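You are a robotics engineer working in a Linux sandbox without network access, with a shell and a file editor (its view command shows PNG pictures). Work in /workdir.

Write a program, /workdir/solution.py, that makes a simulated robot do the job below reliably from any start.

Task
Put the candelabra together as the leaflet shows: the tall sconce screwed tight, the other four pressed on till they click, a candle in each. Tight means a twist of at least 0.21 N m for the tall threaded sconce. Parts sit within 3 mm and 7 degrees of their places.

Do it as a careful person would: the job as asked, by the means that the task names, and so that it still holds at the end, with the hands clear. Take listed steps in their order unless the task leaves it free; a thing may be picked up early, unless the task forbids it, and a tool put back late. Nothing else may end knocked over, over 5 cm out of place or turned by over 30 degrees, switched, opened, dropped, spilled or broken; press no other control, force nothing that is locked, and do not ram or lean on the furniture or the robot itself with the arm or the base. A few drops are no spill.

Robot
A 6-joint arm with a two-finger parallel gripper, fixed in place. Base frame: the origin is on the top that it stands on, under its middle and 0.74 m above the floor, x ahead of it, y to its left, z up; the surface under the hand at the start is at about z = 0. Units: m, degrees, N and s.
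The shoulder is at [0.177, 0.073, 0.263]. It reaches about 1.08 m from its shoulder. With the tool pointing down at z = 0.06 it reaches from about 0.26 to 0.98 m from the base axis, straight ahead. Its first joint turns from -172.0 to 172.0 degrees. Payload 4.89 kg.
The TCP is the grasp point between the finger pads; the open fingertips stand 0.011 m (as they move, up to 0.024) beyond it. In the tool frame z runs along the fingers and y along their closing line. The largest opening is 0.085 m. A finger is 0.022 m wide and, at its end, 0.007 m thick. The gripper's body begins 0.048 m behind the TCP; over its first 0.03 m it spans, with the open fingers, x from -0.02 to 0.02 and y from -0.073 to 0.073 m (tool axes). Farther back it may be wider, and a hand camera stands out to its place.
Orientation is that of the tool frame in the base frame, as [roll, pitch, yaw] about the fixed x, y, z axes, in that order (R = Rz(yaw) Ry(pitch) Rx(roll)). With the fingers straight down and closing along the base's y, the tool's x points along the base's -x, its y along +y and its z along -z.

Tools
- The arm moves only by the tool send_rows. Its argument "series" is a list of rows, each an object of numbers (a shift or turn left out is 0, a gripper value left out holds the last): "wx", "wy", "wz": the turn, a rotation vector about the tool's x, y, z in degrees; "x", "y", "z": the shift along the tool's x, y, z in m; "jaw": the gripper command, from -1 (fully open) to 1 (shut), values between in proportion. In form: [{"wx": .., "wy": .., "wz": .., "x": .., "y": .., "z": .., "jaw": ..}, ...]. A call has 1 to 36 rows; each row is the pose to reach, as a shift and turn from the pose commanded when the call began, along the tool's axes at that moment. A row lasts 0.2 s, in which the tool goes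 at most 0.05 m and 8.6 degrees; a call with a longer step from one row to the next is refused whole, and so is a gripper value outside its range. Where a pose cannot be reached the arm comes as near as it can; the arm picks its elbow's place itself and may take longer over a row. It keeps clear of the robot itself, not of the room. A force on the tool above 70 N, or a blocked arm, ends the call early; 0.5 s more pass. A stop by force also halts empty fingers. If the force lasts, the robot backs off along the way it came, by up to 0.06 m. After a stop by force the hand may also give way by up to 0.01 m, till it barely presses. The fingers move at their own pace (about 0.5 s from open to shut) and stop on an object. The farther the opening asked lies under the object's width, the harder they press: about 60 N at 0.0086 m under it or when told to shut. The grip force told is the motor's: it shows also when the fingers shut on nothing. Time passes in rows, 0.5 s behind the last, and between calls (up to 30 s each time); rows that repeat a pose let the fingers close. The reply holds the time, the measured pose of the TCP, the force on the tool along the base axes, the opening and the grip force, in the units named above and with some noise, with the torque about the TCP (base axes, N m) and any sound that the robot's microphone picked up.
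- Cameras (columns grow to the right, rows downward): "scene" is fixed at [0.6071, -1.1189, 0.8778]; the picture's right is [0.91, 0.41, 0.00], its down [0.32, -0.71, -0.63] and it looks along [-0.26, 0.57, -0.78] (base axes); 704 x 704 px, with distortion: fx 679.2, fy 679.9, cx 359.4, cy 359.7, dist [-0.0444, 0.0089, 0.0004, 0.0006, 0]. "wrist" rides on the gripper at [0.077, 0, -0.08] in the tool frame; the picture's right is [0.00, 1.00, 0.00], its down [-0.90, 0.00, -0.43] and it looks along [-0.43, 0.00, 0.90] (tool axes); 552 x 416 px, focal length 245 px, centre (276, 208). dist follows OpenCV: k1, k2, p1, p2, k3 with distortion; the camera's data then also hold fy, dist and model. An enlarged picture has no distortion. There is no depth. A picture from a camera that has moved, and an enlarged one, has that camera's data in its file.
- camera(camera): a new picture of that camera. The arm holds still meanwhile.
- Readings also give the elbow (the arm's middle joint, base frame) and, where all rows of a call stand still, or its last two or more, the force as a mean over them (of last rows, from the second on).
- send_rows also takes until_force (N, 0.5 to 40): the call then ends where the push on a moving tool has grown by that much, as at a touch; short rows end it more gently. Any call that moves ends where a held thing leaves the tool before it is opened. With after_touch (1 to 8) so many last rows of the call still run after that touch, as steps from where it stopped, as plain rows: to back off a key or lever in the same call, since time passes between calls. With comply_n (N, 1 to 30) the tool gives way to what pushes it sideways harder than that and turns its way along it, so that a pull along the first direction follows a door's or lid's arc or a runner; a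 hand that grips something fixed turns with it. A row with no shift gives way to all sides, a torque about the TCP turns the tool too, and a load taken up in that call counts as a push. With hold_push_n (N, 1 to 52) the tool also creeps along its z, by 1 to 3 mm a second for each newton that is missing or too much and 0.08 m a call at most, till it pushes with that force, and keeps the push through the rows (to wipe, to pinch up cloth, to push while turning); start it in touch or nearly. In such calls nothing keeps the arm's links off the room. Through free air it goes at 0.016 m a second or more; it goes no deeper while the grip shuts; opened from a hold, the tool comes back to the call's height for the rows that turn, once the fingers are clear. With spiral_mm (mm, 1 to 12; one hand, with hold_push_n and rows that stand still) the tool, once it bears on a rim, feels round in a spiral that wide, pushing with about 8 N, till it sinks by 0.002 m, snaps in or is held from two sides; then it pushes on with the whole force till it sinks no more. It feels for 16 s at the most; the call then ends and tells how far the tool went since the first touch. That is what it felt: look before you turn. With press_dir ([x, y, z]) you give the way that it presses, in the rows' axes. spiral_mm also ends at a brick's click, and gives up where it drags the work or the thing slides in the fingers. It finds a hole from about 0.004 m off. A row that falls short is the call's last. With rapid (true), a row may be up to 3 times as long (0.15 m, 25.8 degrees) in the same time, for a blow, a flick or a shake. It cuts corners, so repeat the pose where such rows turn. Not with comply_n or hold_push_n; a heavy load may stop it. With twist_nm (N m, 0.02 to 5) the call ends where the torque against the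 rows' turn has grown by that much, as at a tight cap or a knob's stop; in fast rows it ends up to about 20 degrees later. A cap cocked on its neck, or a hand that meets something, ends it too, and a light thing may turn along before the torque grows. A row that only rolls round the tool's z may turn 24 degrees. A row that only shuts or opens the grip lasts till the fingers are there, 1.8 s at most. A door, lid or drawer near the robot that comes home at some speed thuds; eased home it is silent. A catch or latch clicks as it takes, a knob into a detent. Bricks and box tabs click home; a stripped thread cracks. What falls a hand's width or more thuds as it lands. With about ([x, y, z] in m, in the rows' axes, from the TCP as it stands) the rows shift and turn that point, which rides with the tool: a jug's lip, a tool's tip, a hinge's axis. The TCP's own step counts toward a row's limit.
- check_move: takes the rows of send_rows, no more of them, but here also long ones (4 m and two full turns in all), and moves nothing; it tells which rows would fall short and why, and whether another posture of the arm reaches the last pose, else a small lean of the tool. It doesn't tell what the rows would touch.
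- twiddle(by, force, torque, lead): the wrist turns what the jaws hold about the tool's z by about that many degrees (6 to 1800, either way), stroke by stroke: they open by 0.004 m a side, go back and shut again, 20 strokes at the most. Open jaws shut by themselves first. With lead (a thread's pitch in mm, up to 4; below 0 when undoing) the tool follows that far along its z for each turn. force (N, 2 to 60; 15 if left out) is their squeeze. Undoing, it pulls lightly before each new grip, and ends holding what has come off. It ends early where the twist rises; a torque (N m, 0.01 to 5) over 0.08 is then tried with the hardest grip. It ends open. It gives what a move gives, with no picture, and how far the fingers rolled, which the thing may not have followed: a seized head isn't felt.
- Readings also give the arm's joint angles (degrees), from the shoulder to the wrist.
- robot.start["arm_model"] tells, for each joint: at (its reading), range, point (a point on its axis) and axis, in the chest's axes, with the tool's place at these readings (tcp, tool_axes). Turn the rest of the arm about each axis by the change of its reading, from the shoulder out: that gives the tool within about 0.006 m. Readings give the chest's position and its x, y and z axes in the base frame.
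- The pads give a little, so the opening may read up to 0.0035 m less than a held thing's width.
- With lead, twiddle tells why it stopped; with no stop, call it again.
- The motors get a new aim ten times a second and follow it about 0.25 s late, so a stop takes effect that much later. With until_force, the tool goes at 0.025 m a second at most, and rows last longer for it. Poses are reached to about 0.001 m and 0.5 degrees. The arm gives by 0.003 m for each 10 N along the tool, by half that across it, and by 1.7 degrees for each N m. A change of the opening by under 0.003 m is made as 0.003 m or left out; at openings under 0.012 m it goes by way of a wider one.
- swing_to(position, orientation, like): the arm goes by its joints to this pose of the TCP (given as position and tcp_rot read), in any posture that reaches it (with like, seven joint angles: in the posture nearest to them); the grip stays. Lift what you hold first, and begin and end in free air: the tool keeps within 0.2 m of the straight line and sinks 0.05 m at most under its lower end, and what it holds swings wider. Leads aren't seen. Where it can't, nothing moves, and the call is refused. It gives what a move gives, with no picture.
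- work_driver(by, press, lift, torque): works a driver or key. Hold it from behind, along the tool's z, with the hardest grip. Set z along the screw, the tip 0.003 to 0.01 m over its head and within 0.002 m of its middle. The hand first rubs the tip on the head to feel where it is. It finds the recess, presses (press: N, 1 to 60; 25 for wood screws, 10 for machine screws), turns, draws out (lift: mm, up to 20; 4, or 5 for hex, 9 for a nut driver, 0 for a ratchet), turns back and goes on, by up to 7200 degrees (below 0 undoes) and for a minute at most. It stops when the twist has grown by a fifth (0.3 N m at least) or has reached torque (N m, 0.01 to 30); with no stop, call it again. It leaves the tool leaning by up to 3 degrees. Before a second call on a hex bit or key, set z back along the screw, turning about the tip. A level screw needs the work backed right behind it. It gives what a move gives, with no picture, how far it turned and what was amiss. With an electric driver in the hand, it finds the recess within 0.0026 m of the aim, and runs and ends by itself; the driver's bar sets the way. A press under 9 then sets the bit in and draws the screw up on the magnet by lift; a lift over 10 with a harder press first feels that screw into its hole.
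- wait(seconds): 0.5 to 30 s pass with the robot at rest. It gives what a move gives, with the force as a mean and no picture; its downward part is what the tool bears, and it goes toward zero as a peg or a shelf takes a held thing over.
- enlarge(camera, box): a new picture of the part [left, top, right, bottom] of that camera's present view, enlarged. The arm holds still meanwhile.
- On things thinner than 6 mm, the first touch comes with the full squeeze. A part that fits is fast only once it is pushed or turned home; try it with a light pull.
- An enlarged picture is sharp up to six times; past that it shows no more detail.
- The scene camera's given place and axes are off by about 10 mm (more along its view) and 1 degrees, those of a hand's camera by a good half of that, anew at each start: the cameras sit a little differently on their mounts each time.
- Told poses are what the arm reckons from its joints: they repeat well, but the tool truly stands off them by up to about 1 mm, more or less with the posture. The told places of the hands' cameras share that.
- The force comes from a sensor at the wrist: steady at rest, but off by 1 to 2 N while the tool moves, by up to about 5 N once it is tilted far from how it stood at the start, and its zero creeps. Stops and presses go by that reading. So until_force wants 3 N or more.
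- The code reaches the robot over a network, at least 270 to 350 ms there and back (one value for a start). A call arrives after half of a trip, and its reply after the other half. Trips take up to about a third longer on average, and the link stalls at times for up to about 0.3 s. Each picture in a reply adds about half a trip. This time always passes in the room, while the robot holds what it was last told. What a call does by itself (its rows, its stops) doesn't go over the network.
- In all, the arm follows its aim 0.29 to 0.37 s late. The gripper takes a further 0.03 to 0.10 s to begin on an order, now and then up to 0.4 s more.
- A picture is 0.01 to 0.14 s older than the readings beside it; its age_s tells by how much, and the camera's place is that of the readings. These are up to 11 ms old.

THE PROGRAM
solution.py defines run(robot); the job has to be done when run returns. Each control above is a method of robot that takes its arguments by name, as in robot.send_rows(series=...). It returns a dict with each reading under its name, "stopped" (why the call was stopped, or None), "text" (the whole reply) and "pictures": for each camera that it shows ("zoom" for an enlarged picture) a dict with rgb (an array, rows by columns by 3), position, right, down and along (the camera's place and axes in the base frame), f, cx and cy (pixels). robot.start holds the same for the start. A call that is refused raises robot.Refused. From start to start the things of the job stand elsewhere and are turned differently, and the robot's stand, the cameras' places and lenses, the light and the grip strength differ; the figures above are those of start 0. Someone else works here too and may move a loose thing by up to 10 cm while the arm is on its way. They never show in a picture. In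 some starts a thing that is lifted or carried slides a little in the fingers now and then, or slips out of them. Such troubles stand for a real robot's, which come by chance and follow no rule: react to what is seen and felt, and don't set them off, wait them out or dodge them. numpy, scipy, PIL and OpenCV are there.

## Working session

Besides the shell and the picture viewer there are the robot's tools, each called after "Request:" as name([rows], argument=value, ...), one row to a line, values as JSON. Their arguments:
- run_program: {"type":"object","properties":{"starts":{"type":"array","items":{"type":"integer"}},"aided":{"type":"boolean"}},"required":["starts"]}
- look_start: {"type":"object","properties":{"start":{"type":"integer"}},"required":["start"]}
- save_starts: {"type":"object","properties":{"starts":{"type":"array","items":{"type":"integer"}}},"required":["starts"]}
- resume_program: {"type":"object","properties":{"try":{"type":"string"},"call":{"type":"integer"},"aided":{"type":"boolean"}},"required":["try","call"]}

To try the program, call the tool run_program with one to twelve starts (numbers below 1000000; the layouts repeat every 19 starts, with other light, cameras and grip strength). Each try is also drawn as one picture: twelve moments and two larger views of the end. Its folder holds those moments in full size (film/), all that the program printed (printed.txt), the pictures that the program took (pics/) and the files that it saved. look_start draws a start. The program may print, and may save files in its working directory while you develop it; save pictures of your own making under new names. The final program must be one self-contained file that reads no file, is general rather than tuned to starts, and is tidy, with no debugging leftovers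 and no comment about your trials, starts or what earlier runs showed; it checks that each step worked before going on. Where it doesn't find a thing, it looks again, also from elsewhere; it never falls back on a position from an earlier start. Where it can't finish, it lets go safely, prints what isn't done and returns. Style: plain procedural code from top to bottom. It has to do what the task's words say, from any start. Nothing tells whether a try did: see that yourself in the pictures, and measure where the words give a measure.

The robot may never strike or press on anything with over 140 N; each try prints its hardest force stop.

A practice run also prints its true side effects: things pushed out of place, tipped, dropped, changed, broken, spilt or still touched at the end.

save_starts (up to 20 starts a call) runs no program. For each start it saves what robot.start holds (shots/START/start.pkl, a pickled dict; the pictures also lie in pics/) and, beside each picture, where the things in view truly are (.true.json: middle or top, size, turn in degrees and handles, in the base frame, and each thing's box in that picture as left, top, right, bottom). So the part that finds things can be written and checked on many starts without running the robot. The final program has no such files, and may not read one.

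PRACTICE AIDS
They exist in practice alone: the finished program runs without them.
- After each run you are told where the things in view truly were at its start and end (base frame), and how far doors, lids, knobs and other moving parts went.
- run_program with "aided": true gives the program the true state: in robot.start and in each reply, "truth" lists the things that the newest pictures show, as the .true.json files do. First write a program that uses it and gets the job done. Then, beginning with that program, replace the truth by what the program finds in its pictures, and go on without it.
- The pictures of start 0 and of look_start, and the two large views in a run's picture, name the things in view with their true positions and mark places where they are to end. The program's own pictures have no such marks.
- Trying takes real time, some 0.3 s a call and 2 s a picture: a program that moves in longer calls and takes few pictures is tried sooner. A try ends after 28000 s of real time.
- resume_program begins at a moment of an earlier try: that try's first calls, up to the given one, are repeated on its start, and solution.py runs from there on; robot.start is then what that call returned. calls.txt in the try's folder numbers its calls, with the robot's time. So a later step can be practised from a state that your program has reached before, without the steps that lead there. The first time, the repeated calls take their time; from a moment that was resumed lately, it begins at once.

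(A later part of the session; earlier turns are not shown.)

```bash
cd /workdir && cat src/g_plan.py src/z_dev.py
```

```text
# ---------------------------------------------------------------- choosing grips and places

PLAY = 8 * MM
APPROACH = 0.075
HOVER = 0.06
MOST_TILT = 62


@cache
def grips_for(kind, hold):
    """Tool poses in a part's frame that grip it by this hold, with a cost for each."""
    width, low, high = MM * np.array(hold[:3])
    offsets = MM * np.array([0, -7, 7, -14, 14] if kind.mesh.round else [0, -25, 25, -50, 50, -75, 75])
    offset, lean, depth = grid(offsets, np.arange(-180, 180, 7.5), (1, 0.6, 0.2))
    aside, along = (offset, 0) if kind.mesh.round else (0, offset)
    pad = turn('y', 180 + lean) @ shift(aside, 0, depth * ((high - low) / 2 - 1.5 * MM))
    T = shift(along, 0, (low + high) / 2) @ turn('x', hold[3]) @ pad @ shift(z=-fingertip(width))
    way_in = shift(z=1) @ T[:, None] @ shift(z=-np.linspace(0, 0.03, 4))
    gap = distance_to([Record(kind=kind, T=shift(z=1))], apply(way_in, hand_points(width + PLAY)[0])).min((1, 2))
    sound = ((gap > 0.5 * MM) & (np.abs(aside * np.cos(np.radians(lean))) < 7.5 * MM)
             & ((np.abs(aside) < 8 * MM) | (hold[3] == 0)))
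    cost = np.abs(along) / 0.025 + np.abs(aside) / 0.005 + np.abs(lean) / 90 + 1.5 * (1 - depth)
    return Record(T=T[sound], width=width, central=offset[sound] == 0, cost=cost[sound])


def room_for_hand(things, poses, width, rise, margin):
    """Which tool poses leave room for the hand: there, straight above and on the way out along the fingers."""
    good = np.ones(len(poses), bool)
    moves = [(0, back) for back in (0, APPROACH, 0.05, 0.03, 0.012)] + [(up, 0) for up in np.linspace(rise, 0.012, 4)]
    for up, back in moves:
        at = shift(z=up) @ poses[good] @ shift(z=-back)
        good[good] = in_reach(joints_for(at)) & (clearance(things, at, width) > (margin if up or back else 0.8 * MM))
    return good


def make_places(poses, cost=0.0, rise=0.03, final=False, onward=None):
    """Poses for a part, with the room it needs above them and the tool poses that must be able to take it on."""
    return Record(poses=poses, cost=cost, rise=rise, final=final, onward=onward)


def best_place(job, part, places, grip, width):
    """The best of the places for a part held by this grip, or None."""
    poses, others = places.poses @ grip, obstacles(job, part)
    q = joints_for(poses)
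    cost = places.cost + effort(job, q, 0.2)
    if places.final:
        entry = places.poses[0, :3, 3] + part.kind.depth * MM * UP
        cost += blocked_sight(job, shift(z=places.rise) @ poses, entry, 0.02) + (part.kind is TALL_SCONCE) * q[:, 5]
    usable = np.flatnonzero(in_reach(q) & (tilt_of(poses) > 180 - MOST_TILT))
    order = usable[np.argsort(cost[usable])][:96]
    for margin in (5 * MM, 1 * MM):
        for batch in np.array_split(order, len(order) // 12 + 1):
            for k in batch[room_for_hand(others, poses[batch], width + PLAY, places.rise, margin)]:
                if places.onward is None or room_for_hand(others, places.onward[k], width + PLAY, 0.03, -0.01).any():
                    return places.poses[k]
    return None


def plan_grip(job, part, places):
    """The best way to take a part so that the hand can also leave it at one of the places, or None."""
    kind, others = part.kind, obstacles(job, part)
    frames = (levelled(part.T) if kind.symmetry < 90 else part.T) @ turn('z', np.arange(0, 360, kind.symmetry))
    if not len(places.poses):
        return None
    for hold in kind.holds[:1] if places.final else kind.holds:
        grips, leads_on = grips_for(kind, hold), {}
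        spins, ids = grid(range(len(frames)), range(len(grips.T)))
        poses = frames[spins] @ grips.T[ids]
        q, tilt = joints_for(poses), 180 - tilt_of(poses)
        end_tilt = 180 - tilt_of(places.poses[[0, -1], None] @ grips.T).max(0)[ids]
        cost = grips.cost[ids] + (tilt / 40) ** 2 + (end_tilt / 40) ** 2 + 4 * np.abs(poses[:, 2, 1])
        cost += effort(job, q, 0.2)
        usable = in_reach(q) & (np.maximum(tilt, end_tilt) < MOST_TILT)
        if places.final:
            usable &= grips.central[ids] & (end_tilt < (48 if kind is CANDLE else 5))
        order = np.flatnonzero(usable)[np.argsort(cost[usable])]
        for play, margin in ((PLAY, 5 * MM), (PLAY, 1 * MM), (PLAY / 2, 1 * MM)):
            for batch in np.array_split(order, len(order) // 24 + 1):
                for k in batch[room_for_hand(others, poses[batch], grips.width + play, 0.03, margin)]:
                    if ids[k] not in leads_on:
                        leads_on[ids[k]] = best_place(job, part, places, grips.T[ids[k]], grips.width) is not None
                    if leads_on[ids[k]]:
                        return Record(frame=frames[spins[k]], grip=grips.T[ids[k]], width=grips.width, play=play,
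                                      shallow=0 < abs(hold[3]) < 20)
    return None


def look_up(chart, points):
    cells = np.clip(np.rint((points + CHART_REACH) / CELL).astype(int), 0, len(chart) - 1)
    return chart[cells[..., 1], cells[..., 0]]


def chart_gaps(things):
    """For each cell of the chart, how far it is to the nearest of the things, seen from above."""
    outlines = [(apply(thing.T, solid_points(solid, 0.03))[:, :2] + CHART_REACH) / CELL
                for thing in things for solid in thing.kind.solids[thing.kind is BOARD:]]
    return CELL * cv2.distanceTransform(1 - paint(CHART.shape[:2], outlines), cv2.DIST_L2, 5)


def table_spots(job, room):
    """Poses spread over the table and the felt, this far from the table's edge at least."""
    spots = CHART[::2, ::2][job.table_room[::2, ::2] > room]
    return pose(spots + top_under(job, spots)[:, None] * UP)


def lies_flat(job, points):
    """Whether sets of points are wholly over the felt or wholly beside it."""
    beyond = beyond_felt(things_of(job, BOARD)[0], points)
    return (beyond.max(-1) < -3 * MM) | (beyond.min(-1) > 4 * MM)


def awkwardness(points):
    """A cost for points too near to the arm or too far from it for easy work."""
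    return 10 * np.maximum(np.abs(norm((points - SHOULDER)[..., :2]) - 0.6) - 0.12, 0)


def rest_places(job, part, tilt):
    """Free flat places where a part can be set down at this tilt, clear of where the candelabra will be.

    An arm that is not pins up is let go nearer to that, just over the table, so that it tips into its next rest.
    """
    kind = part.kind
    tipped = kind in ARMS and tilt > 0
    rests = shift(z=0.008 * tipped) @ rest_poses(kind, tilt - 38 * tipped, np.arange(0, 360, 15))
    poses = (table_spots(job, 0.1)[::2, None] @ rests).reshape(-1, 4, 4)
    corners = kind.mesh.corners
    points = apply(poses, corners[::len(corners) // 16 | 1] if kind.mesh.round else load_points(kind)[::7])
    gap = look_up(chart_gaps(obstacles(job, part)), points).min(1)
    if job.foot:
        gap = np.minimum(gap, norm((points - job.foot.T[:3, 3])[..., :2]).min(1) - 0.135)
    spot = poses[:, :3, 3]
    off_felt = top_under(job, spot) == 0
    cost = 50 * np.maximum(0.1 - gap, 0) + awkwardness(spot) + norm(spot - middle_of(part)) + 0.2 * off_felt
    usable = lies_flat(job, points) & (gap > 0.03) & (look_up(job.table_room, points).min(1) > 0.05)
    if tipped or not tilt:
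        return make_places(poses[usable], cost[usable])
    leaning = pose(kind.mesh.middle) @ turn('y', 225 - tilt) @ shift(z=-0.03)
    onward = poses[:, None] @ leaning @ turn('z', np.array([0, 180]))
    usable = np.tile(np.flatnonzero(usable & in_reach(joints_for(onward), 3).any(1)), 2)
    either_way = turn('z', np.repeat([0, 180], len(usable) // 2))
    return make_places(poses[usable] @ either_way, cost[usable], onward=onward[usable])


def seat_pose(seat):
    return seat.on.part.T @ seat.offset


def seat_places(seat):
    poses = seat_pose(seat) @ turn('z', np.arange(0, 360, seat.kind.symmetry))
    return make_places(poses, rise=seat.kind.depth * MM + HOVER, final=True)


def foot_place(job):
    """Where the foot should stand, its x along the long arm, and whether that is where it stands now.

    It has to stand flat to take the pressing, with every sconce in reach and the other things clear of
    the arms.
    """
    foot, gaps = job.foot, chart_gaps(obstacles(job, job.foot))
    poses = np.concatenate([foot.T @ turn('z', np.array([0, 90])),
                            (table_spots(job, 0.16)[:, None] @ turn('z', np.arange(0, 180, 15))).reshape(-1, 4, 4)])
    stays, spot = np.arange(len(poses)) < 2, poses[:, :3, 3]
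    sconces = apply(poses, MM * np.array([(0, 0, 0), (LONG_ARM.pin, 0, 0), (-LONG_ARM.pin, 0, 0),
                                          (0, SHORT_ARM.pin, 0), (0, -SHORT_ARM.pin, 0)]))
    gap = (look_up(gaps, sconces) - [0.075, 0.023, 0.023, 0.023, 0.023]).min(1)
    way = look_up(gaps, np.linspace(foot.T[:3, 3], spot, 12)).min(0)
    narrow, uphill = way < min(0.085, look_up(gaps, foot.T[:3, 3]) - 0.005), spot[:, 2] > foot.T[2, 3] + 6 * MM
    cost = (60 * np.maximum(0.09 - gap, 0) + awkwardness(sconces).max(1) + 4 * norm(spot - foot.T[:3, 3])
            + 4 * narrow + uphill - 3 * stays)
    rim = spot[:, None] + apply(turn('z', np.arange(0, 360, 15)), np.array([0.075, 0, 0]))[:, 0]
    usable = np.flatnonzero(lies_flat(job, rim) & (tilt_of(poses) < 1.5) & (gap > 0.025))
    upright = turn('z', np.arange(0, 360, 60)) @ turn('y', 180)
    for k in usable[np.argsort(cost[usable])][:200]:
        if all(room_for_hand(obstacles(job, foot), pose(sconce + 0.11 * UP) @ upright, 0.04, 0.2, 0.01).any()
               for sconce in sconces[k]):
            return poses[k], stays[k]
    raise RuntimeError('there is no room for the candelabra')


import pickle as _pickle, time as _time
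np.set_printoptions(suppress=True, precision=1, linewidth=220)
DEV = Record(calls=0, last='', truth={}, notes=[], log=None, resumed=False, seen=[], drops=[])
_NAMES = {'iron candelabra foot': 'foot', 'long cross arm': 'long arm', 'short cross arm': 'short arm', 'short red candle': 'candle',
          'oak spacer bead': 'bead', 'drip sconce': 'drip sconce', 'tall threaded sconce': 'tall sconce', 'blue felt board': 'board'}
_KINDS = {k.name: k for k in (*PARTS, BOARD, LEAFLET, STAND)}


def _log(text, show=False):
    if DEV.log is None:
        DEV.log = open('trace.txt', 'w')
    DEV.log.write(text + '\n'); DEV.log.flush()
    if show: print(text)


class _Spy:
    def __init__(self, robot):
        self._r = robot
    def __getattr__(self, name):
        value = getattr(self._r, name)
        if name in ('start', 'Refused'): return value
        def call(**kw):
            DEV.calls += 1
            r = value(**kw)
            t = r.get('truth')
            if t is not None:
                DEV.truth = t['things'] if isinstance(t, dict) else t
                DEV.seen += [u for u in DEV.truth if not any(v['name'] == u['name'] and norm(np.subtract(u['centre'], v['centre'])) < 0.01 for v in DEV.seen)]
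            for k in r:
                if 'leant' in k or 'struck' in k or 'rammed' in k: _log('!! call %d %s' % (DEV.calls, k), True)
            if 'position' in r:
                o = {k: (np.round(v, 2).tolist() if k == 'press_dir' else v) for k, v in kw.items() if k != 'series'}
                rows = kw.get('series') or [{}]
                _log('%4d %6.1f %s n%d %s %s -> p%s r%s f%s t%s w%.1f g%.0f %s %s' % (
                    DEV.calls, r['time_s'], name[:4], len(rows), o or '', ('jaw%.2f' % rows[-1]['jaw']) if 'jaw' in rows[-1] else '', np.array(r['position']) / MM,
                    np.array(r['tcp_rot']), np.array(r.get('mean force', r.get('ft_force'))), r['torque'], r['width'] / MM, r['grasp_force'],
                    r.get('heard', ''), (r['stopped'] or '')[:70]))
            return r
        return call


def trace(job, *a):
    pass


def note(job, tag, found, views, extra=''):
    c = apply(found.T, found.kind.mesh.middle)[0]
    ts = [t for t in DEV.truth if _NAMES.get(t['name']) == found.kind.name]
    err = ''
    if ts and views:
        t = min(ts, key=lambda t: norm(np.array(t['centre']) - c))
        err = ' err %s ttilt %s tyaw %s' % ((c - t['centre']) / MM, t['tilt'], t['yaw'])
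    _log('# %d [%d] %.0fs %s %s at %s tilt %.1f yaw %.1f m%.2f s%.2f %s%s' % (len(DEV.notes), DEV.calls, job.reading['time_s'], tag, found.kind.name, c / MM, tilt_of(found.T),
         np.degrees(np.arctan2(found.T[1, 0], found.T[0, 0])), found.match, found.sight, extra, err))
    DEV.notes.append(dict(tag=tag, kind=found.kind.name, T=found.T, mount=job.mount, balance=job.balance, things=[(t.kind.name, t.T) for t in job.things],
                          held=job.things.index(job.held) if job.held else None, truth=DEV.truth, table=getattr(job, 'table_room', None) if tag == 'survey' else None,
                          views=[dict(png=cv2.imencode('.png', v.rgb)[1], told=v.told, tool=v.hand.T, width=2 * (v.hand.kind.solids[0][1] - 3.7 * MM), f=v.f, centre=v.centre) for v in views]))


def checkpoint(job, seats):
    n = sum(bool(s.part) for s in seats)
    _log('## checkpoint %d after call %d, %.0f s, cpu %.0f' % (n, DEV.calls, job.reading['time_s'], _time.process_time()))
    ix = lambda t: job.things.index(t) if t in job.things else None
    _pickle.dump(dict(things=[(t.kind.name, t.T, ix(t.parent)) for t in job.things], seats=[ix(s.part) for s in seats], foot=ix(job.foot), calls=DEV.calls,
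                      **{k: getattr(job, k) for k in ('mount', 'balance', 'told_gaps', 'lost_at', 'tried_at', 'table_room')}), open('check%d.pkl' % n, 'wb'))


def resume(job, seats):
    job.robot = _Spy(job.robot)
    if RESUME:
        d = _pickle.loads(RESUME)
        job.robot.start.setdefault('pictures', {}).update(job.robot.camera(camera='wrist')['pictures'])
        job.things = [Record(kind=_KINDS[k], T=np.array(T), parent=None, match=0.6) for k, T, _ in d['things']]
        for t, (_, _, p) in zip(job.things, d['things']): t.parent = None if p is None else job.things[p]
        for s, p in zip(seats, d['seats']): s.part = None if p is None else job.things[p]
        job.foot = job.things[d['foot']]; DEV.calls = d['calls']; job.foot_place = job.foot.T
        for k in ('mount', 'balance', 'told_gaps', 'lost_at', 'tried_at', 'table_room'): setattr(job, k, d[k])
        globals()['survey'] = lambda job: None


def finish(job, seats):
    _pickle.dump(DEV.notes, open('notes.pkl', 'wb'))
    print('time %.0f calls %d cpu %.0f' % (job.reading['time_s'], DEV.calls, _time.process_time()), job.reading.get('hardest press of base, trunk or arm so far'))


_run = run
def run(robot):
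    try:
        _run(robot)
    except Exception:
        _pickle.dump(DEV.notes, open('notes.pkl', 'wb'))
        raise

RESUME = None

OFFSET = False
_bring_over = bring_over
def bring_over(job, seat):
    _bring_over(job, seat)
    if OFFSET:
        a = job.dice.uniform(0, 2 * np.pi); r = MM * {DRIP_SCONCE: 2, CANDLE: 3}.get(seat.kind, 2.5)
        _log('## offset %.1f %.1f' % (r * np.cos(a) / MM, r * np.sin(a) / MM))
        settle_at(job, shift(r * np.cos(a), r * np.sin(a)) @ job.aim)

SURVEY_ONLY = False
_stand_foot = stand_foot
def stand_foot(job):
    if not SURVEY_ONLY: return _stand_foot(job)
    def compare(tag):
        left, out = loose_parts(job) + ([job.foot] if job.foot else []), []
        for t in DEV.seen:
            k = _NAMES.get(t['name'])
            if k in (None, 'board'): continue
            p = min(left, key=lambda p: norm(middle_of(p) - t['centre']), default=None)
            d = norm(middle_of(p) - t['centre']) if p else 9
            if d > 0.03: out.append('MISSING %s %s' % (k, t['centre'])); continue
            left.remove(p)
            tt = abs(tilt_of(p.T) - t['tilt']); tt = min(tt, abs(180 - tt)) if k == 'bead' else tt
            if p.kind.name != k or d > (0.012 if tag == 'survey' else 0.0028) or tt > (25 if tag == 'survey' else 3.5): out.append('%s as %s d%.0f tilt %.0f/%d' % (k, p.kind.name, d / MM, tilt_of(p.T), t['tilt']))
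        print(tag, out, 'EXTRA' if left else '', [(p.kind.name, (middle_of(p) / MM).round().tolist()) for p in left])
    compare('survey')
    job.foot = find_part(job, FOOT); ok = True; ms = ['foot %.2f %s' % (job.foot.match, ok)]
    todo = [p for p in loose_parts(job) if p.kind is not CANDLE] + things_of(job, CANDLE)[:1]
    for p in todo:
        if p in job.things: ms.append('%s %s' % (p.kind.name[:5], '%.2f' % p.match if locate(job, p) else 'FAIL'))
    print(ms, 'bal', job.balance.round(2).tolist(), 'grip?'); job.things = [t for t in job.things if t.kind is not CANDLE or t in todo]
    DEV.seen = [t for t in DEV.seen if 'candle' not in t['name'] or norm(middle_of(todo[-1]) - t['centre']) < 0.03]
    compare('locate')
    finish(job, [])
    raise SystemExit_()
class SystemExit_(Exception): pass
_run2 = run
def run(robot):
    try: _run2(robot)
    except SystemExit_: pass

DROPS = []
_travel = travel
def travel(job, goal):
    if job.held and job.held.kind.name in DROPS and job.dice.uniform() < 0.7:
        legs = find_route(job, job.aim, goal, job.reading['width'], held_points(job))
        if legs:
            DROPS.remove(job.held.kind.name)
            k = int(np.argmax([leg_rows(leg, 0.04)[-1] for leg in legs]))
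            for leg in legs[:k]: follow(job, leg)
            follow(job, legs[k][:max(2, int(len(legs[k]) * job.dice.uniform(0.1, 1)))])
            lost, job.held = job.held, None
            _log('## DROP %s at %s' % (lost.kind.name, middle_of(lost) / MM))
            set_fingers(job, job.held_width + 0.012); set_fingers(job, 0); job.held = lost
            take_reading(job, job.reading)
    return _travel(job, goal)

STOP_AFTER = 99
_checkpoint = checkpoint
def checkpoint(job, seats):
    _checkpoint(job, seats)
    if sum(bool(s.part) for s in seats) >= STOP_AFTER: raise RuntimeError('stop here')

LIFT_DROPS = []
_lift = lift
def lift(job):
    if job.held.kind.name in LIFT_DROPS and job.dice.uniform() < 0.4:
        LIFT_DROPS.remove(job.held.kind.name)
        feel_to(job, shift(*job.dice.uniform(-0.001, 0.001, 2), job.dice.uniform(0.028, 0.075)) @ tool_pose(job), 9)
        lost, job.held = job.held, None
        _log('## DROP %s at %s' % (lost.kind.name, middle_of(lost) / MM))
        set_fingers(job, job.held_width + 0.012); set_fingers(job, 0); job.held = lost
        take_reading(job, job.reading)
    return _lift(job)

_resume = resume
def resume(job, seats):
    _resume(job, seats)
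    if DROPS or LIFT_DROPS or SEAT_DROPS: job.dice = np.random.default_rng(int(job.robot.start['pictures']['wrist']['rgb'].sum()))

SEAT_DROPS = []
_go_to = go_to
def go_to(job, goal):
    _go_to(job, goal)
    if job.held and job.held.kind.name in SEAT_DROPS and job.foot and norm((job.held.T - job.foot.T)[:2, 3]) < 0.115 and job.held.T[2, 3] > 0.11:
        SEAT_DROPS.remove(job.held.kind.name)
        a, r = job.dice.uniform(0, 2 * np.pi), job.dice.choice([0, 0.002, 0.005, 0.01, 0.016])
        feel_to(job, shift(r * np.cos(a), r * np.sin(a), -job.dice.uniform(0, 0.05)) @ job.aim, 4)
        lost, job.held = job.held, None
        _log('## DROP %s at %s off %.0f' % (lost.kind.name, middle_of(lost) / MM, r / MM), True)
        set_fingers(job, job.held_width + 0.012); job.held = None
        follow(job, straight_leg(job.aim, shift(z=0.04) @ job.aim)); set_fingers(job, 0); job.held = lost
        take_reading(job, job.reading)
```

```bash
cd /workdir && cat src/h_steps.py
```

```text
# ---------------------------------------------------------------- handling parts

def second_look(job, thing, doubt, scales=(1.5, 0.8, 0.5, 0.3), target=None, radius=None):
    """Fit a thing to a new picture taken from where the hand is."""
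    view = photograph(job, middle_of(thing) if target is None else target, radius or thing.kind.mesh.radius + 0.012)
    seen = fit(job, thing, [view], doubt, scales)
    note(job, 'second', seen, [view], ((middle_of(seen) - middle_of(thing)) / MM).round(1))  # dev
    return seen


def grip_part(job, part, plan):
    """Close the fingers on a part, after a last look to see that it is still there.

    A slightly rolled grip on a flat part is shallow on one side, so there the fingers go down until they touch.
    """
    name, part.T = part.kind.name, plan.frame
    set_fingers(job, plan.width + plan.play)
    go_to(job, part.T @ plan.grip @ shift(z=-APPROACH))
    seen = second_look(job, part, (1, 0.1, 0.3, 0.5))
    if seen.match < 0.65 * part.match or norm(middle_of(seen) - middle_of(part)) > 4 * MM:
        raise RuntimeError(f'the {name} is not where it was')
    goal = seen.T @ plan.grip
    settle_at(job, goal @ shift(z=-APPROACH))
    if feel_to(job, goal, 6) and norm((tool_pose(job) - goal)[:3, 3]) > 2 * MM:
        raise RuntimeError(f'the fingers met something on the way to the {name}')
    settle_at(job, goal)
    if plan.shallow:
        feel_to(job, shift(z=-4 * MM) @ goal, 3)
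    set_fingers(job, 0)
    if not -3.5 * MM < job.reading['width'] - plan.width < 2 * MM:
        raise RuntimeError(f'the fingers did not close on the {name} as they should')
    job.held, job.held_width = part, plan.width
    job.grasp = pose((inverse(tool_pose(job)) @ goal)[:3, 3] * [1, 0, 1]) @ inverse(plan.grip)


def lift(job):
    """Raise the held part by feel, as far as there is room."""
    goals = shift(z=np.array([0.075, 0.05, 0.03, 0.012])) @ tool_pose(job)
    gap = clearance(obstacles(job), goals, job.held_width, held_points(job))
    if feel_to(job, goals[np.argmax(np.minimum(gap, 2 * MM))], 9):
        raise RuntimeError(f'the {job.held.kind.name} does not come free')


def let_go(job):
    """Open the fingers a little and draw them back."""
    width = job.held_width if job.held else job.reading['width']
    job.held = None
    set_fingers(job, width + PLAY)
    feel_to(job, drawn_in(tool_pose(job) @ shift(z=-APPROACH)), 10)


def measure_grasp(job):
    """See how the held part sits in the fingers, in which it may have slid."""
    part = job.held
    view = photograph(job, middle_of(part), part.kind.mesh.radius + 0.015)
    held = fit(job, part, [view], (0.4, 1.5, 0.4, 0.4), (1, 0.5, 0.3))
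    lower = [Record(kind=part.kind, T=shift(z=-drop) @ part.T) for drop in (0, 0.01, 0.02, 0.03, 0.04)]
    slid = best_of(fit(job, guess, [view], (4, 6, 8, 2), (5, 3, 1.5, 0.8, 0.5, 0.3), obstacles(job)) for guess in lower)
    seen = slid if slid.match > held.match + 0.15 else held
    note(job, 'grasp', seen, [view], '%.2f %.2f %s' % (held.match, slid.match, (middle_of(seen) - middle_of(part)) / MM))  # dev
    part.T, job.grasp = seen.T, inverse(tool_pose(job)) @ seen.T


def set_down(job):
    """Stand the held part on a free flat spot, as nearly upright as the hand can; the fingers may touch first."""
    part, grip = job.held, inverse(job.grasp)
    for above, tilt in zip(*grid((0.003, 0.015), part.kind.rests)):
        places = rest_places(job, part, tilt)
        places.poses = shift(z=above) @ places.poses
        place = best_place(job, part, places, grip, job.held_width)
        if place is not None:
            goal = shift(z=-above) @ place @ grip
            go_to(job, shift(z=above + 0.03) @ goal)
            if not feel_to(job, shift(z=-0.012) @ goal, 4):
                raise RuntimeError(f'there is nothing under the {part.kind.name}')
            part.T = pose((tool_pose(job) - goal)[:3, 3] * [1, 1, 0]) @ goal @ job.grasp
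            return let_go(job)
    raise RuntimeError(f'there is no place to put the {part.kind.name} down')


def move_to_better_rest(job, part):
    """Move a part that cannot be gripped for fitting to a free spot, turning it towards upright.

    Where it cannot be gripped at all, the nearest of the parts that hem it in is moved instead.
    """
    away = {other: norm((middle_of(other) - middle_of(part))[:2]) for other in loose_parts(job)}
    for other in sorted(away, key=away.get):
        if other is part or away[other] < 0.15 and locate(job, other):
            for tilt in other.kind.rests:
                plan = plan_grip(job, other, rest_places(job, other, tilt))
                if plan:
                    grip_part(job, other, plan)
                    lift(job)
                    return set_down(job)
    raise RuntimeError(f'the {part.kind.name} cannot be gripped where it lies')


def move_foot(job, place):
    """Carry the foot just clear of the table, so that it only slides if the grip is too weak for it."""
    foot = job.foot
    places = make_places(place @ turn('z', np.arange(0, 360, 90)))
    plan = plan_grip(job, foot, places)
    if not plan:
        raise RuntimeError('the foot cannot be gripped where it stands')
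    grip_part(job, foot, plan)
    start, goal = tool_pose(job), best_place(job, foot, places, plan.grip, plan.width) @ plan.grip
    height = max(start[2, 3], goal[2, 3]) + 0.022
    first, last = (shift(z=height - T[2, 3]) @ T for T in (start, goal))
    feel_to(job, first, 40)
    if leg_is_clear(obstacles(job), straight_leg(first, last), plan.width, held_points(job), True):
        feel_to(job, last, 30)
    else:
        travel(job, last)
    feel_to(job, shift(z=goal[2, 3] - 0.012 - tool_pose(job)[2, 3]) @ tool_pose(job), 12)
    let_go(job)


# ---------------------------------------------------------------- the steps of the leaflet

MISHAPS = (RuntimeError, ValueError, cv2.error)
SIDESTEPS = [(1, 1), (-1, -1), (1, -1), (-1, 1), (2, 0), (-2, 0), (0, 2), (0, -2), (0, 0)]


def stand_foot(job):
    """See to it that the foot stands flat with room round it."""
    job.foot = job.foot or find_part(job, FOOT)
    for _ in range(4):
        place, stays = foot_place(job)
        note(job, 'place', Record(kind=FOOT, T=place, match=0, sight=0), [], stays)  # dev
        if stays:
            job.foot.T = job.foot_place = place
            return job.foot
        move_foot(job, place)
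        if not measure_foot(job, job.foot):
            follow_foot(job)
    raise RuntimeError('the foot does not stand well')


def misfit(seat, part):
    """How far a part is from its seat: sideways, in height and in angle."""
    offset = inverse(seat_pose(seat)) @ part.T
    heading = 0 if part.kind.mesh.round else np.degrees(np.arcsin(min(abs(offset[1, 0]), 1)))
    return norm(offset[:2, 3]), offset[2, 3], max(tilt_of(offset), heading)


def bring_over(job, seat):
    """Carry the held part to just above its seat, and line it up there by sight."""
    part, parent, depth = job.held, seat.on.part, seat.kind.depth * MM
    place = best_place(job, part, seat_places(seat), inverse(job.grasp), job.held_width)
    if place is None:
        raise RuntimeError(f'the seat of the {part.kind.name} is out of reach')
    offset = inverse(parent.T) @ place
    go_to(job, shift(z=depth + HOVER) @ place @ inverse(job.grasp))
    target, radius = (None, None) if parent.kind.mesh.round else (place[:3, 3], 0.045)
    doubt = (1.2, 0.3, 0.2, 0.5 if parent.kind.mesh.round else 2)
    seen = second_look(job, parent, doubt, (2.5, 1.5, 0.8, 0.5, 0.3), target, radius)
    if seen.match < 0.4:
        raise RuntimeError(f'the {parent.kind.name} is not where it was')
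    set_pose(job, parent, seen.T)
    measure_grasp(job)
    home = parent.T @ offset @ inverse(job.grasp)
    settle_at(job, shift(z=depth + HOVER) @ home)
    if not feel_to(job, shift(z=depth + 8 * MM) @ home, 4):
        settle_at(job, shift(z=depth + 8 * MM) @ home)


def sinks_in(job, seat):
    """Lower the held part, giving way sideways, for as long as it goes; tell whether it came down to its seat."""
    part = job.held
    for _ in range(5):
        if not feel_to(job, shift(z=-misfit(seat, part)[1] - 6 * MM) @ tool_pose(job), 4):
            raise RuntimeError(f'the {part.kind.name} has missed its seat')
        touched = misfit(seat, part)[1]
        bear_down(job, 8, hold_push_n=5, comply_n=2)
        sideways, height, _ = misfit(seat, part)
        note(job, 'lower', Record(kind=part.kind, T=part.T, match=0, sight=0), [], np.array(misfit(seat, part)) / [MM, MM, 1])  # dev
        if touched - height < 2 * MM:
            break
    return height < part.kind.slack * MM and sideways < 8 * MM


def lower_onto(job, seat):
    """Put the held part on its seat; where it catches, lift it, see if it has slid, and try a little to one side."""
    part = job.held
    above = shift(z=(part.kind.depth + 4) * MM - misfit(seat, part)[1]) @ job.aim @ job.grasp
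    for x, y in SIDESTEPS:
        if sinks_in(job, seat):
            return
        feel_to(job, shift(z=(above - part.T)[2, 3]) @ job.aim, 12)
        measure_grasp(job)
        settle_at(job, shift(x * MM, y * MM) @ above @ inverse(job.grasp))
    raise RuntimeError(f'the {part.kind.name} does not go onto its seat')


def press_on(job):
    """Press the held sconce ever harder until it clicks; if no click is heard, try it with a light pull."""
    for force in (16, 24, 30, 36, 42, 48, 52):
        bear_down(job, 12, hold_push_n=force, comply_n=3)
        if job.clicked:
            break
    bear_down(job, 12, hold_push_n=1, comply_n=2)
    if not job.clicked and not feel_to(job, shift(z=5 * MM) @ job.aim, 3):
        raise RuntimeError('the drip sconce does not click on')


def screw_on(job, seat, grip):
    """Run the sconce down from the start of its thread, turning it from right above, and tighten it."""
    part, job.held = job.held, None
    set_fingers(job, job.held_width + PLAY)
    settle_at(job, squared(part.T, seat_pose(seat), UP) @ grip)
    for _ in range(9):
        if take_reading(job, job.robot.twiddle(by=360, force=30, torque=0.42, lead=1.25))['stopped']:
            break
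    set_fingers(job, 0)
    part.T = tool_pose(job) @ inverse(grip)
    if not any(send(job, job.aim @ turn('z', np.arange(0.5, 15, 0.5)), twist_nm=0.4)['stopped'] for _ in range(2)):
        raise RuntimeError('the tall sconce does not come tight')


def sits_in(seat, part):
    sideways, height, angle = misfit(seat, part)
    return part.kind is seat.kind and sideways < 3.5 * MM and abs(height) < 3 * MM and angle < 6


def is_seated(job, seat, part):
    """Whether a look from the hand's place, or failing that a closer one, shows the part in its seat."""
    seen = second_look(job, part, (1.2, 1.5, 1.5, 2))
    note(job, 'seated', Record(kind=part.kind, T=seen.T, match=0, sight=0), [], np.array(misfit(seat, seen)) / [MM, MM, 1])  # dev
    if seen.match > 0.5 and sits_in(seat, seen):
        part.T = seen.T
        return True
    return locate(job, part) and sits_in(seat, part)


def fit_part(job, seat):
    """Fetch a part for this seat, put it there and make it fast; after a mishap, look for it at the seat first."""
    if job.shunned and all(misfit(seat, part)[0] > 0.03 for part in loose_parts(job)):
        add_thing(job, seat.kind, seat_pose(seat))
    for _ in range(10):
        part = find_part(job, seat.kind)
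        plan = plan_grip(job, part, seat_places(seat))
        if plan:
            break
        move_to_better_rest(job, part)
    else:
        raise RuntimeError(f'the {seat.kind.name} cannot be gripped for fitting')
    sideways, height, angle = misfit(seat, part)
    grip_part(job, part, plan)
    job.clicked = False
    if sideways > 3 * MM or height > seat.kind.slack * MM or angle > 6:
        lift(job)
        bring_over(job, seat)
    lower_onto(job, seat)
    if part.kind is DRIP_SCONCE:
        press_on(job)
    if part.kind is TALL_SCONCE:
        screw_on(job, seat, plan.grip)
    let_go(job)
    part.T = squared(part.T, seat_pose(seat), [1, 1, 0])
    if not is_seated(job, seat, part):
        raise RuntimeError(f'the {seat.kind.name} does not sit right')
    part.T, part.parent = squared(part.T, seat_pose(seat), [1, 1, 0]), seat.on.part
    if part.kind is TALL_SCONCE:
        measure_foot(job, job.foot)
    return part


def put_down_safely(job):
    """Get the hand empty and clear."""
    if job.held and job.held is not job.foot:
        if not feel_to(job, drawn_in(shift(z=0.075) @ tool_pose(job)), 9):
            look_around(job, tool_pose(job)[:3, 3] * [1, 1, 0])
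            measure_grasp(job)
            return set_down(job)
    let_go(job)


def persist(job, step, *details):
    """Do a step; after a mishap empty the hand, look things over and try again."""
    job.shunned = []
    for attempt in range(8):
        try:
            if attempt:
                job.shunned.append(job.goal)
                job.lost_at.append(tool_pose(job)[:3, 3] * [1, 1, 0])
                put_down_safely(job)
                if job.foot:
                    follow_foot(job)
                    moved = norm((job.foot.T - job.foot_place)[:3, 3]) > 0.01
                    if moved and not any(thing.parent for thing in job.things):
                        stand_foot(job)
            return step(job, *details)
        except (*MISHAPS, job.robot.Refused) as mishap:
            print(f'Trying again: {mishap}.')
    raise RuntimeError('too many mishaps')


def plan_seats():
    """The seats in the leaflet's order: which kind goes where on the part of which other seat."""
    def seat(kind, on, z, x=0, heading=0):
        return Record(kind=kind, on=on, offset=shift(x * MM, 0, z * MM) @ turn('z', heading), part=None)

    foot = seat(FOOT, None, 0)
    long_arm, short_arm = seat(LONG_ARM, foot, 56), seat(SHORT_ARM, foot, 98, heading=90)
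    tall = seat(TALL_SCONCE, foot, 108)
    drips = [seat(DRIP_SCONCE, arm, 10, side * arm.kind.pin) for arm in (short_arm, long_arm) for side in (1, -1)]
    candles = [seat(CANDLE, drip, 12) for drip in drips[::-1]] + [seat(CANDLE, tall, 21)]
    return [foot, long_arm, seat(BEAD, foot, 66), short_arm, tall, *drips, *candles]


def check_candles(job, seats):
    """Look at each candle once more, and mark its seat as empty if it is no longer in it."""
    for seat in seats:
        if seat.kind is CANDLE and seat.part:
            look_at(job, middle_of(seat.part), 0.08)
            if not is_seated(job, seat, seat.part):
                seat.part.parent, seat.part = None, None


def run(robot):
    """Look round, fill the seats one by one, check the candles, and take the hand clear."""
    job = Record(robot=robot, reading=robot.start, things=[], foot=None, held=None, clicked=False,
                 mount=pose(), balance=1.0, told_gaps=[], lost_at=[], tried_at=[], dice=np.random.default_rng(0))
    job.aim = job.goal = job.foot_place = tool_pose(job)
    seats = plan_seats()
    resume(job, seats)  # dev
    try:
        persist(job, survey)
        for _ in range(3):
            for seat in seats:
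                if not seat.part:
                    seat.part = persist(job, fit_part, seat) if seat.on else persist(job, stand_foot)
                    checkpoint(job, seats)  # dev
            persist(job, check_candles, seats)
            if all(seat.part for seat in seats):
                break
    except RuntimeError as mishap:
        print(f'Giving up: {mishap}.')
    try:
        if job.held:
            put_down_safely(job)
        travel(job, drawn_in(shift(z=max(0.4 - tool_pose(job)[2, 3], 0)) @ tool_pose(job)))
    except (*MISHAPS, robot.Refused) as mishap:
        print(f'The hand may not be clear: {mishap}.')
    missing = [seat.kind.name for seat in seats if not seat.part]
    print('Not fitted: ' + ', '.join(missing) + '.' if missing else 'The candelabra is put together.')
    finish(job, seats)  # dev
```

```bash
cd /workdir && ls runs | tail -30; cat tmp/r1.py tmp/r2.py tmp/nv.py tmp/ls.sh; sh tmp/ls.sh 052_start82 | head -40
```

```text
044_start88
044_start89
044_start90
044_start91
044_start92
044_start93
044_start94
044_start95
045_start76
045_start78
045_start85
046_start70
046_start72
046_start73
046_start74
046_start77
046_start79
046_start80
046_start82
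046_start84
046_start87
047_start96
047_start97
047_start98
048_start77
049_start77
050_start77
051_start80
052_start82
053_start84
"""replay the arm locate notes: r1.py glob"""
from nv import *
import lib,re
def replay(n):
    job=njob(n); job.foot=None
    foot=[t for t in job.things if t.kind is FOOT]
    if foot:
        job.foot=foot[0]
        for t in job.things:
            if t.kind in PARTS and t is not job.foot and t is not job.thing and t.T[2,3]>0.05 and norm((t.T-job.foot.T)[:2,3])<0.12: t.parent=job.foot
    return job
if __name__=='__main__':
  for f in sorted(sum([glob.glob(f'/workdir/runs/{g}/notes.pkl') for g in sys.argv[2:]],[])):
    N=pickle.load(open(f,'rb'))
    for k,n in enumerate(N):
        if n['tag']!='locate' or not re.search(sys.argv[1],n['kind']): continue
        job=replay(n)
        if job.thing is None: continue
        ts=[t for t in (n['truth'] or []) if KIND.get(t['name']) is job.found.kind]
        t=min(ts,key=lambda t:norm(middle_of(job.found)-t['centre']),default=None)
        if t and norm(middle_of(job.found)-t['centre'])>0.06: continue
        lib.close_views=lambda *a,**k: job.views
        out=[]; lib.note=lambda job,tag,found,views,extra='': out.append((tag,found,extra))
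        t0=time.time(); ok=lib.locate(job,job.thing); p=job.thing
        b=out[0][1]; me=lib.merit(job,job.views,b,obstacles(job,p))
        d=(middle_of(p)-(t['centre'] if t else middle_of(job.found)))/MM; tt=t['tilt'] if t else tilt_of(job.found.T)
        flag='' if ok and norm(d)<3.2 and abs(tilt_of(p.T)-tt)<5 else ' <<<<'
        if flag or me-b.match<0.2*(p.kind in ARMS): print(f.split('/')[-2],k,p.kind.name,ok,'tilt %.0f/%.0f'%(tilt_of(p.T),tt),d.round(1),'m%.2f pins %.2f n%s %.1fs'%(b.match,(me-b.match)/0.3,out[0][2],time.time()-t0),flag,flush=True)
        else: print('.',end='',flush=True)
from r1 import *
run,k=sys.argv[1],int(sys.argv[2]); n=notes(run)[k]; job=replay(n); part=job.thing; view=job.views[-1]; others=obstacles(job,part)
masks=colour_masks(job,view); unk=covered(job,view,part.kind.colour,part)
ev=np.select([unk>0,masks[part.kind.colour],masks['bare']],[0,1,-1]).astype(np.float32)
print([ (t['centre'],t['tilt'],t['yaw']) for t in n['truth'] if KIND.get(t['name']) is part.kind], middle_of(part), ledges(job,part.kind,(view.told@job.mount)[:3,3],middle_of(part)))
gs=[g for kk in PARTS if kk.colour==part.kind.colour for g in guesses(job,view,kk,ev,middle_of(part))]; gs.sort(key=lambda g:-g.score); ims=[np.uint8(np.dstack([ev*120+120]*3))]; labs=['ev']
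for g in gs[:int(sys.argv[3])]:
    size=max(1,g.kind.mesh.radius/0.08); f=fit(job,g,job.views,(4*size,3,6,8),size*np.array([3,1.5,.8,.5]),others)
    print(g.kind.name,"%.2f"%g.score,(middle_of(g)/MM).round(),round(tilt_of(g.T)),round(yaw_of(g.T)),'->',(middle_of(f)/MM).round(),round(tilt_of(f.T)),round(yaw_of(f.T)),'m%.2f merit %.2f'%(f.match,merit(job,job.views,f,others)))
    if len(ims)<4: ims.append(draw(job,view,[g])); labs.append('g')
sheet(ims,4,380,'tmp/g.png',labs)
from dev import *
import lib
def notes(run): return pickle.load(open(glob.glob(f'/workdir/runs/{run}*/notes.pkl')[0] if '/' not in run else run,'rb'))
KINDS={k.name:k for k in (*PARTS,BOARD,LEAFLET,STAND)}
def nview(v):
    rgb=cv2.imdecode(v['png'],-1)
    return Record(rgb=rgb,told=v['told'],hand=Record(kind=hand_kind(v['width']),T=v['tool']),f=v['f'],centre=v['centre'],smooth=cv2.GaussianBlur(rgb.astype(np.float32),(0,0),0.9))
def njob(n):
    job=Record(things=[Record(kind=KINDS[k],T=T.copy(),parent=None) for k,T in n['things']],mount=n['mount'],balance=n['balance'],held=None,foot=None,lost_at=[],tried_at=[],shunned=[],dice=np.random.default_rng(0),views=[nview(v) for v in n['views']])
    job.found=Record(kind=KINDS[n['kind']],T=n['T'],parent=None)
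    same=[t for t in job.things if t.kind is job.found.kind]
    job.thing=min(same,key=lambda t:norm(middle_of(t)-middle_of(job.found))) if same else None
    return job
if __name__=='__main__':
    N=notes(sys.argv[1]); ims=[]; labs=[]
    for a in sys.argv[4:]:
        k,_,sel=a.partition(':'); n=N[int(k)]; job=njob(n)
        for i,v in enumerate(job.views):
            if sel and str(i) not in sel: continue
            others=[t for t in job.things if t is not job.thing]
            im=draw(job,v,[t for t in others if t.kind is not STAND] if n['tag'] in('survey','foot') else [],1,blockers=None)
            for u in outline(v,v.told@job.mount,job.found.kind.mesh,job.found.T,others)[1]: cv2.circle(im,(int(u[0]*16),int(u[1]*16)),12,(255,0,255),-1,cv2.LINE_AA,4)
            ims.append(im); labs.append('%s.%d %s'%(k,i,n['tag']))
    sheet(ims,int(sys.argv[2]),int(sys.argv[3]),'tmp/g.png',labs)
# compact view of the locate notes of a run
for r in "$@"; do echo "== $r"; grep -E "^# .*(locate|seated)|^## DROP" /workdir/runs/$r/trace.txt | sed -E 's/ +/ /g; s/ s[01]\.[0-9]+ [0-9]+ err/ err/; s/tyaw.*//' | cut -c3-130; done
== 052_start82
0 [74] 221s locate long arm at [ 214.6 -768.7 18.2] tilt 1.0 yaw 90.0 m0.00 err [-409.4 -331.7 10.2] ttilt 145 
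1 [81] 240s locate short arm at [ 219.1 -314.6 19.9] tilt 0.9 yaw 90.0 m0.82 err [-0.9 0.4 1.9] ttilt 0 
3 [95] 319s locate short arm at [ 633.6 -469.5 9. ] tilt 142.7 yaw -72.1 m0.74 err [ 413.6 -154.5 -9. ] ttilt 0 
5 [110] 404s locate short arm at [ 606. -416.4 41.1] tilt 81.2 yaw -72.2 m0.47 err [ 386. -101.4 23.1] ttilt 0 
7 [162] 614s locate long arm at [ 498.9 -479.9 65.7] tilt 1.6 yaw 1.4 m0.05 err [-125.1 -42.9 57.7] ttilt 145 
8 [169] 656s locate short arm at [ 633.5 -469.3 10.4] tilt 142.3 yaw -72.2 m0.75 err [ 413.5 -154.3 -7.6] ttilt 0 
10 [174] 677s locate short arm at [ 219.3 -314.5 19.5] tilt 0.9 yaw 90.0 m0.81 err [-0.7 0.5 1.5] ttilt 0 
12 [195] 780s locate long arm at [ 816.7 -958.6 12.2] tilt 90.2 yaw -38.3 m0.31 err [ 192.7 -521.6 4.2] ttilt 145 
13 [202] 799s locate long arm at [ 824.6 -975.8 2.6] tilt 169.5 yaw 142.1 m0.25 err [ 200.6 -538.8 -5.4] ttilt 145 
15 [258] 993s locate long arm at [ 500.5 -479.4 63.2] tilt 1.6 yaw 0.9 m0.07 err [-123.5 -42.4 55.2] ttilt 145 
16 [265] 1041s locate short arm at [ 633.8 -469.5 8.8] tilt 142.9 yaw -72.2 m0.77 err [ 413.8 -154.5 -9.2] ttilt 0 
18 [270] 1062s locate short arm at [ 219.3 -314.6 19. ] tilt 0.6 yaw 90.1 m0.82 err [-0.7 0.4 1. ] ttilt 0 
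20 [291] 1167s locate long arm at [ 813.9 -956.5 13.6] tilt 90.0 yaw -38.3 m0.31 err [ 189.9 -519.5 5.6] ttilt 145 
21 [302] 1198s locate short arm at [ 609. -407.9 13.8] tilt 86.9 yaw -71.3 m0.37 err [389. -92.9 -4.2] ttilt 0 
23 [350] 1401s locate long arm at [ 500.4 -480.1 64.5] tilt 1.8 yaw 1.9 m0.05 err [-123.6 -43.1 56.5] ttilt 145 
24 [356] 1439s locate short arm at [ 616.2 -402.7 -5.7] tilt 173.8 yaw 107.8 m0.60 err [396.2 -87.7 -23.7] ttilt 0 
26 [361] 1459s locate short arm at [ 633.6 -469.4 10. ] tilt 142.6 yaw -72.0 m0.73 err [ 413.6 -154.4 -8. ] ttilt 0 
28 [366] 1482s locate short arm at [ 219.5 -315.1 19.4] tilt 1.2 yaw 90.1 m0.80 err [-0.5 -0.1 1.4] ttilt 0 
31 [432] 1742s locate long arm at [ 500.8 -479.2 65.1] tilt 1.4 yaw 1.2 m0.09 err [-123.2 -42.2 57.1] ttilt 145 
32 [439] 1789s locate short arm at [ 633.6 -469.2 10.3] tilt 142.8 yaw -72.1 m0.75 err [ 413.6 -154.2 -7.7] ttilt 0 
34 [444] 1812s locate short arm at [ 219.4 -314.4 19.8] tilt 0.9 yaw 90.1 m0.83 err [-0.6 0.6 1.8] ttilt 0 
36 [464] 1916s locate long arm at [ 942.8 -852.1 12.2] tilt 146.4 yaw 122.5 m0.33 err [ 318.8 -415.1 4.2] ttilt 145 
37 [479] 2008s locate short arm at [323.7 102.1 -4.5] tilt 105.1 yaw -0.1 m0.51 err [103.7 417.1 -22.5] ttilt 0 
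38 [486] 2029s locate short arm at [246.5 110.2 6.5] tilt 95.7 yaw -179.8 m0.53 err [ 26.5 425.2 -11.5] ttilt 0 
39 [496] 2108s locate long arm at [202.7 141.9 13.4] tilt 145.1 yaw 0.1 m0.32 err [-421.3 578.9 5.4] ttilt 145 
40 [504] 2181s locate long arm at [221.3 147.7 10. ] tilt 166.3 yaw -0.1 m0.14 err [-402.7 584.7 2. ] ttilt 145 
41 [511] 2214s locate short arm at [360.7 110.8 12.2] tilt 176.5 yaw 0.7 m0.39 err [140.7 425.8 -5.8] ttilt 0 
42 [517] 2250s locate short arm at [146. 132.6 26.8] tilt 139.6 yaw 0.6 m0.46 err [-74. 447.6 8.8] ttilt 0 
43 [525] 2286s locate long arm at [220.6 116. 1.7] tilt 174.4 yaw -0.0 m0.58 err [-403.4 553. -6.3] ttilt 145 
46 [554] 2387s locate long arm at [274.3 111.7 0.2] tilt 155.2 yaw 179.7 m0.44 err [-349.7 548.7 -7.8] ttilt 145 
47 [560] 2435s locate long arm at [249.2 113.4 -19.7] tilt 169.0 yaw 0.1 m0.34 err [-374.8 550.4 -27.7] ttilt 145 
48 [567] 2459s locate long arm at [ 499.4 -480.1 66.2] tilt 1.1 yaw 0.5 m0.06 err [-124.6 -43.1 58.2] ttilt 145 
49 [574] 2504s locate long arm at [93.8 83.1 4.7] tilt 141.3 yaw 0.4 m0.49 err [-530.2 520.1 -3.3] ttilt 145 
50 [580] 2541s locate long arm at [39.3 29.3 10.2] tilt 126.4 yaw -0.5 m0.77 err [-584.7 466.3 2.2] ttilt 145 
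51 [588] 2577s locate long arm at [219.5 133.8 13.8] tilt 84.1 yaw 0.2 m0.54 err [-404.5 570.8 5.8] ttilt 145 
52 [596] 2640s locate long arm at [-24.8 46.1 12.2] tilt 134.2 yaw -1.6 m0.00 err [-648.8 483.1 4.2] ttilt 145 
53 [603] 2668s locate short arm at [88.2 79.3 6.8] tilt 67.0 yaw 15.0 m0.43 err [-131.8 394.3 -11.2] ttilt 0 
54 [610] 2720s locate short arm at [113.5 212.6 42. ] tilt 172.7 yaw 0.2 m0.31 err [-106.5 527.6 24. ] ttilt 0 
55 [617] 2753s locate short arm at [ -4.7 134. 40.9] tilt 165.0 yaw -1.7 m0.46 err [-224.7 449. 22.9] ttilt 0 
```

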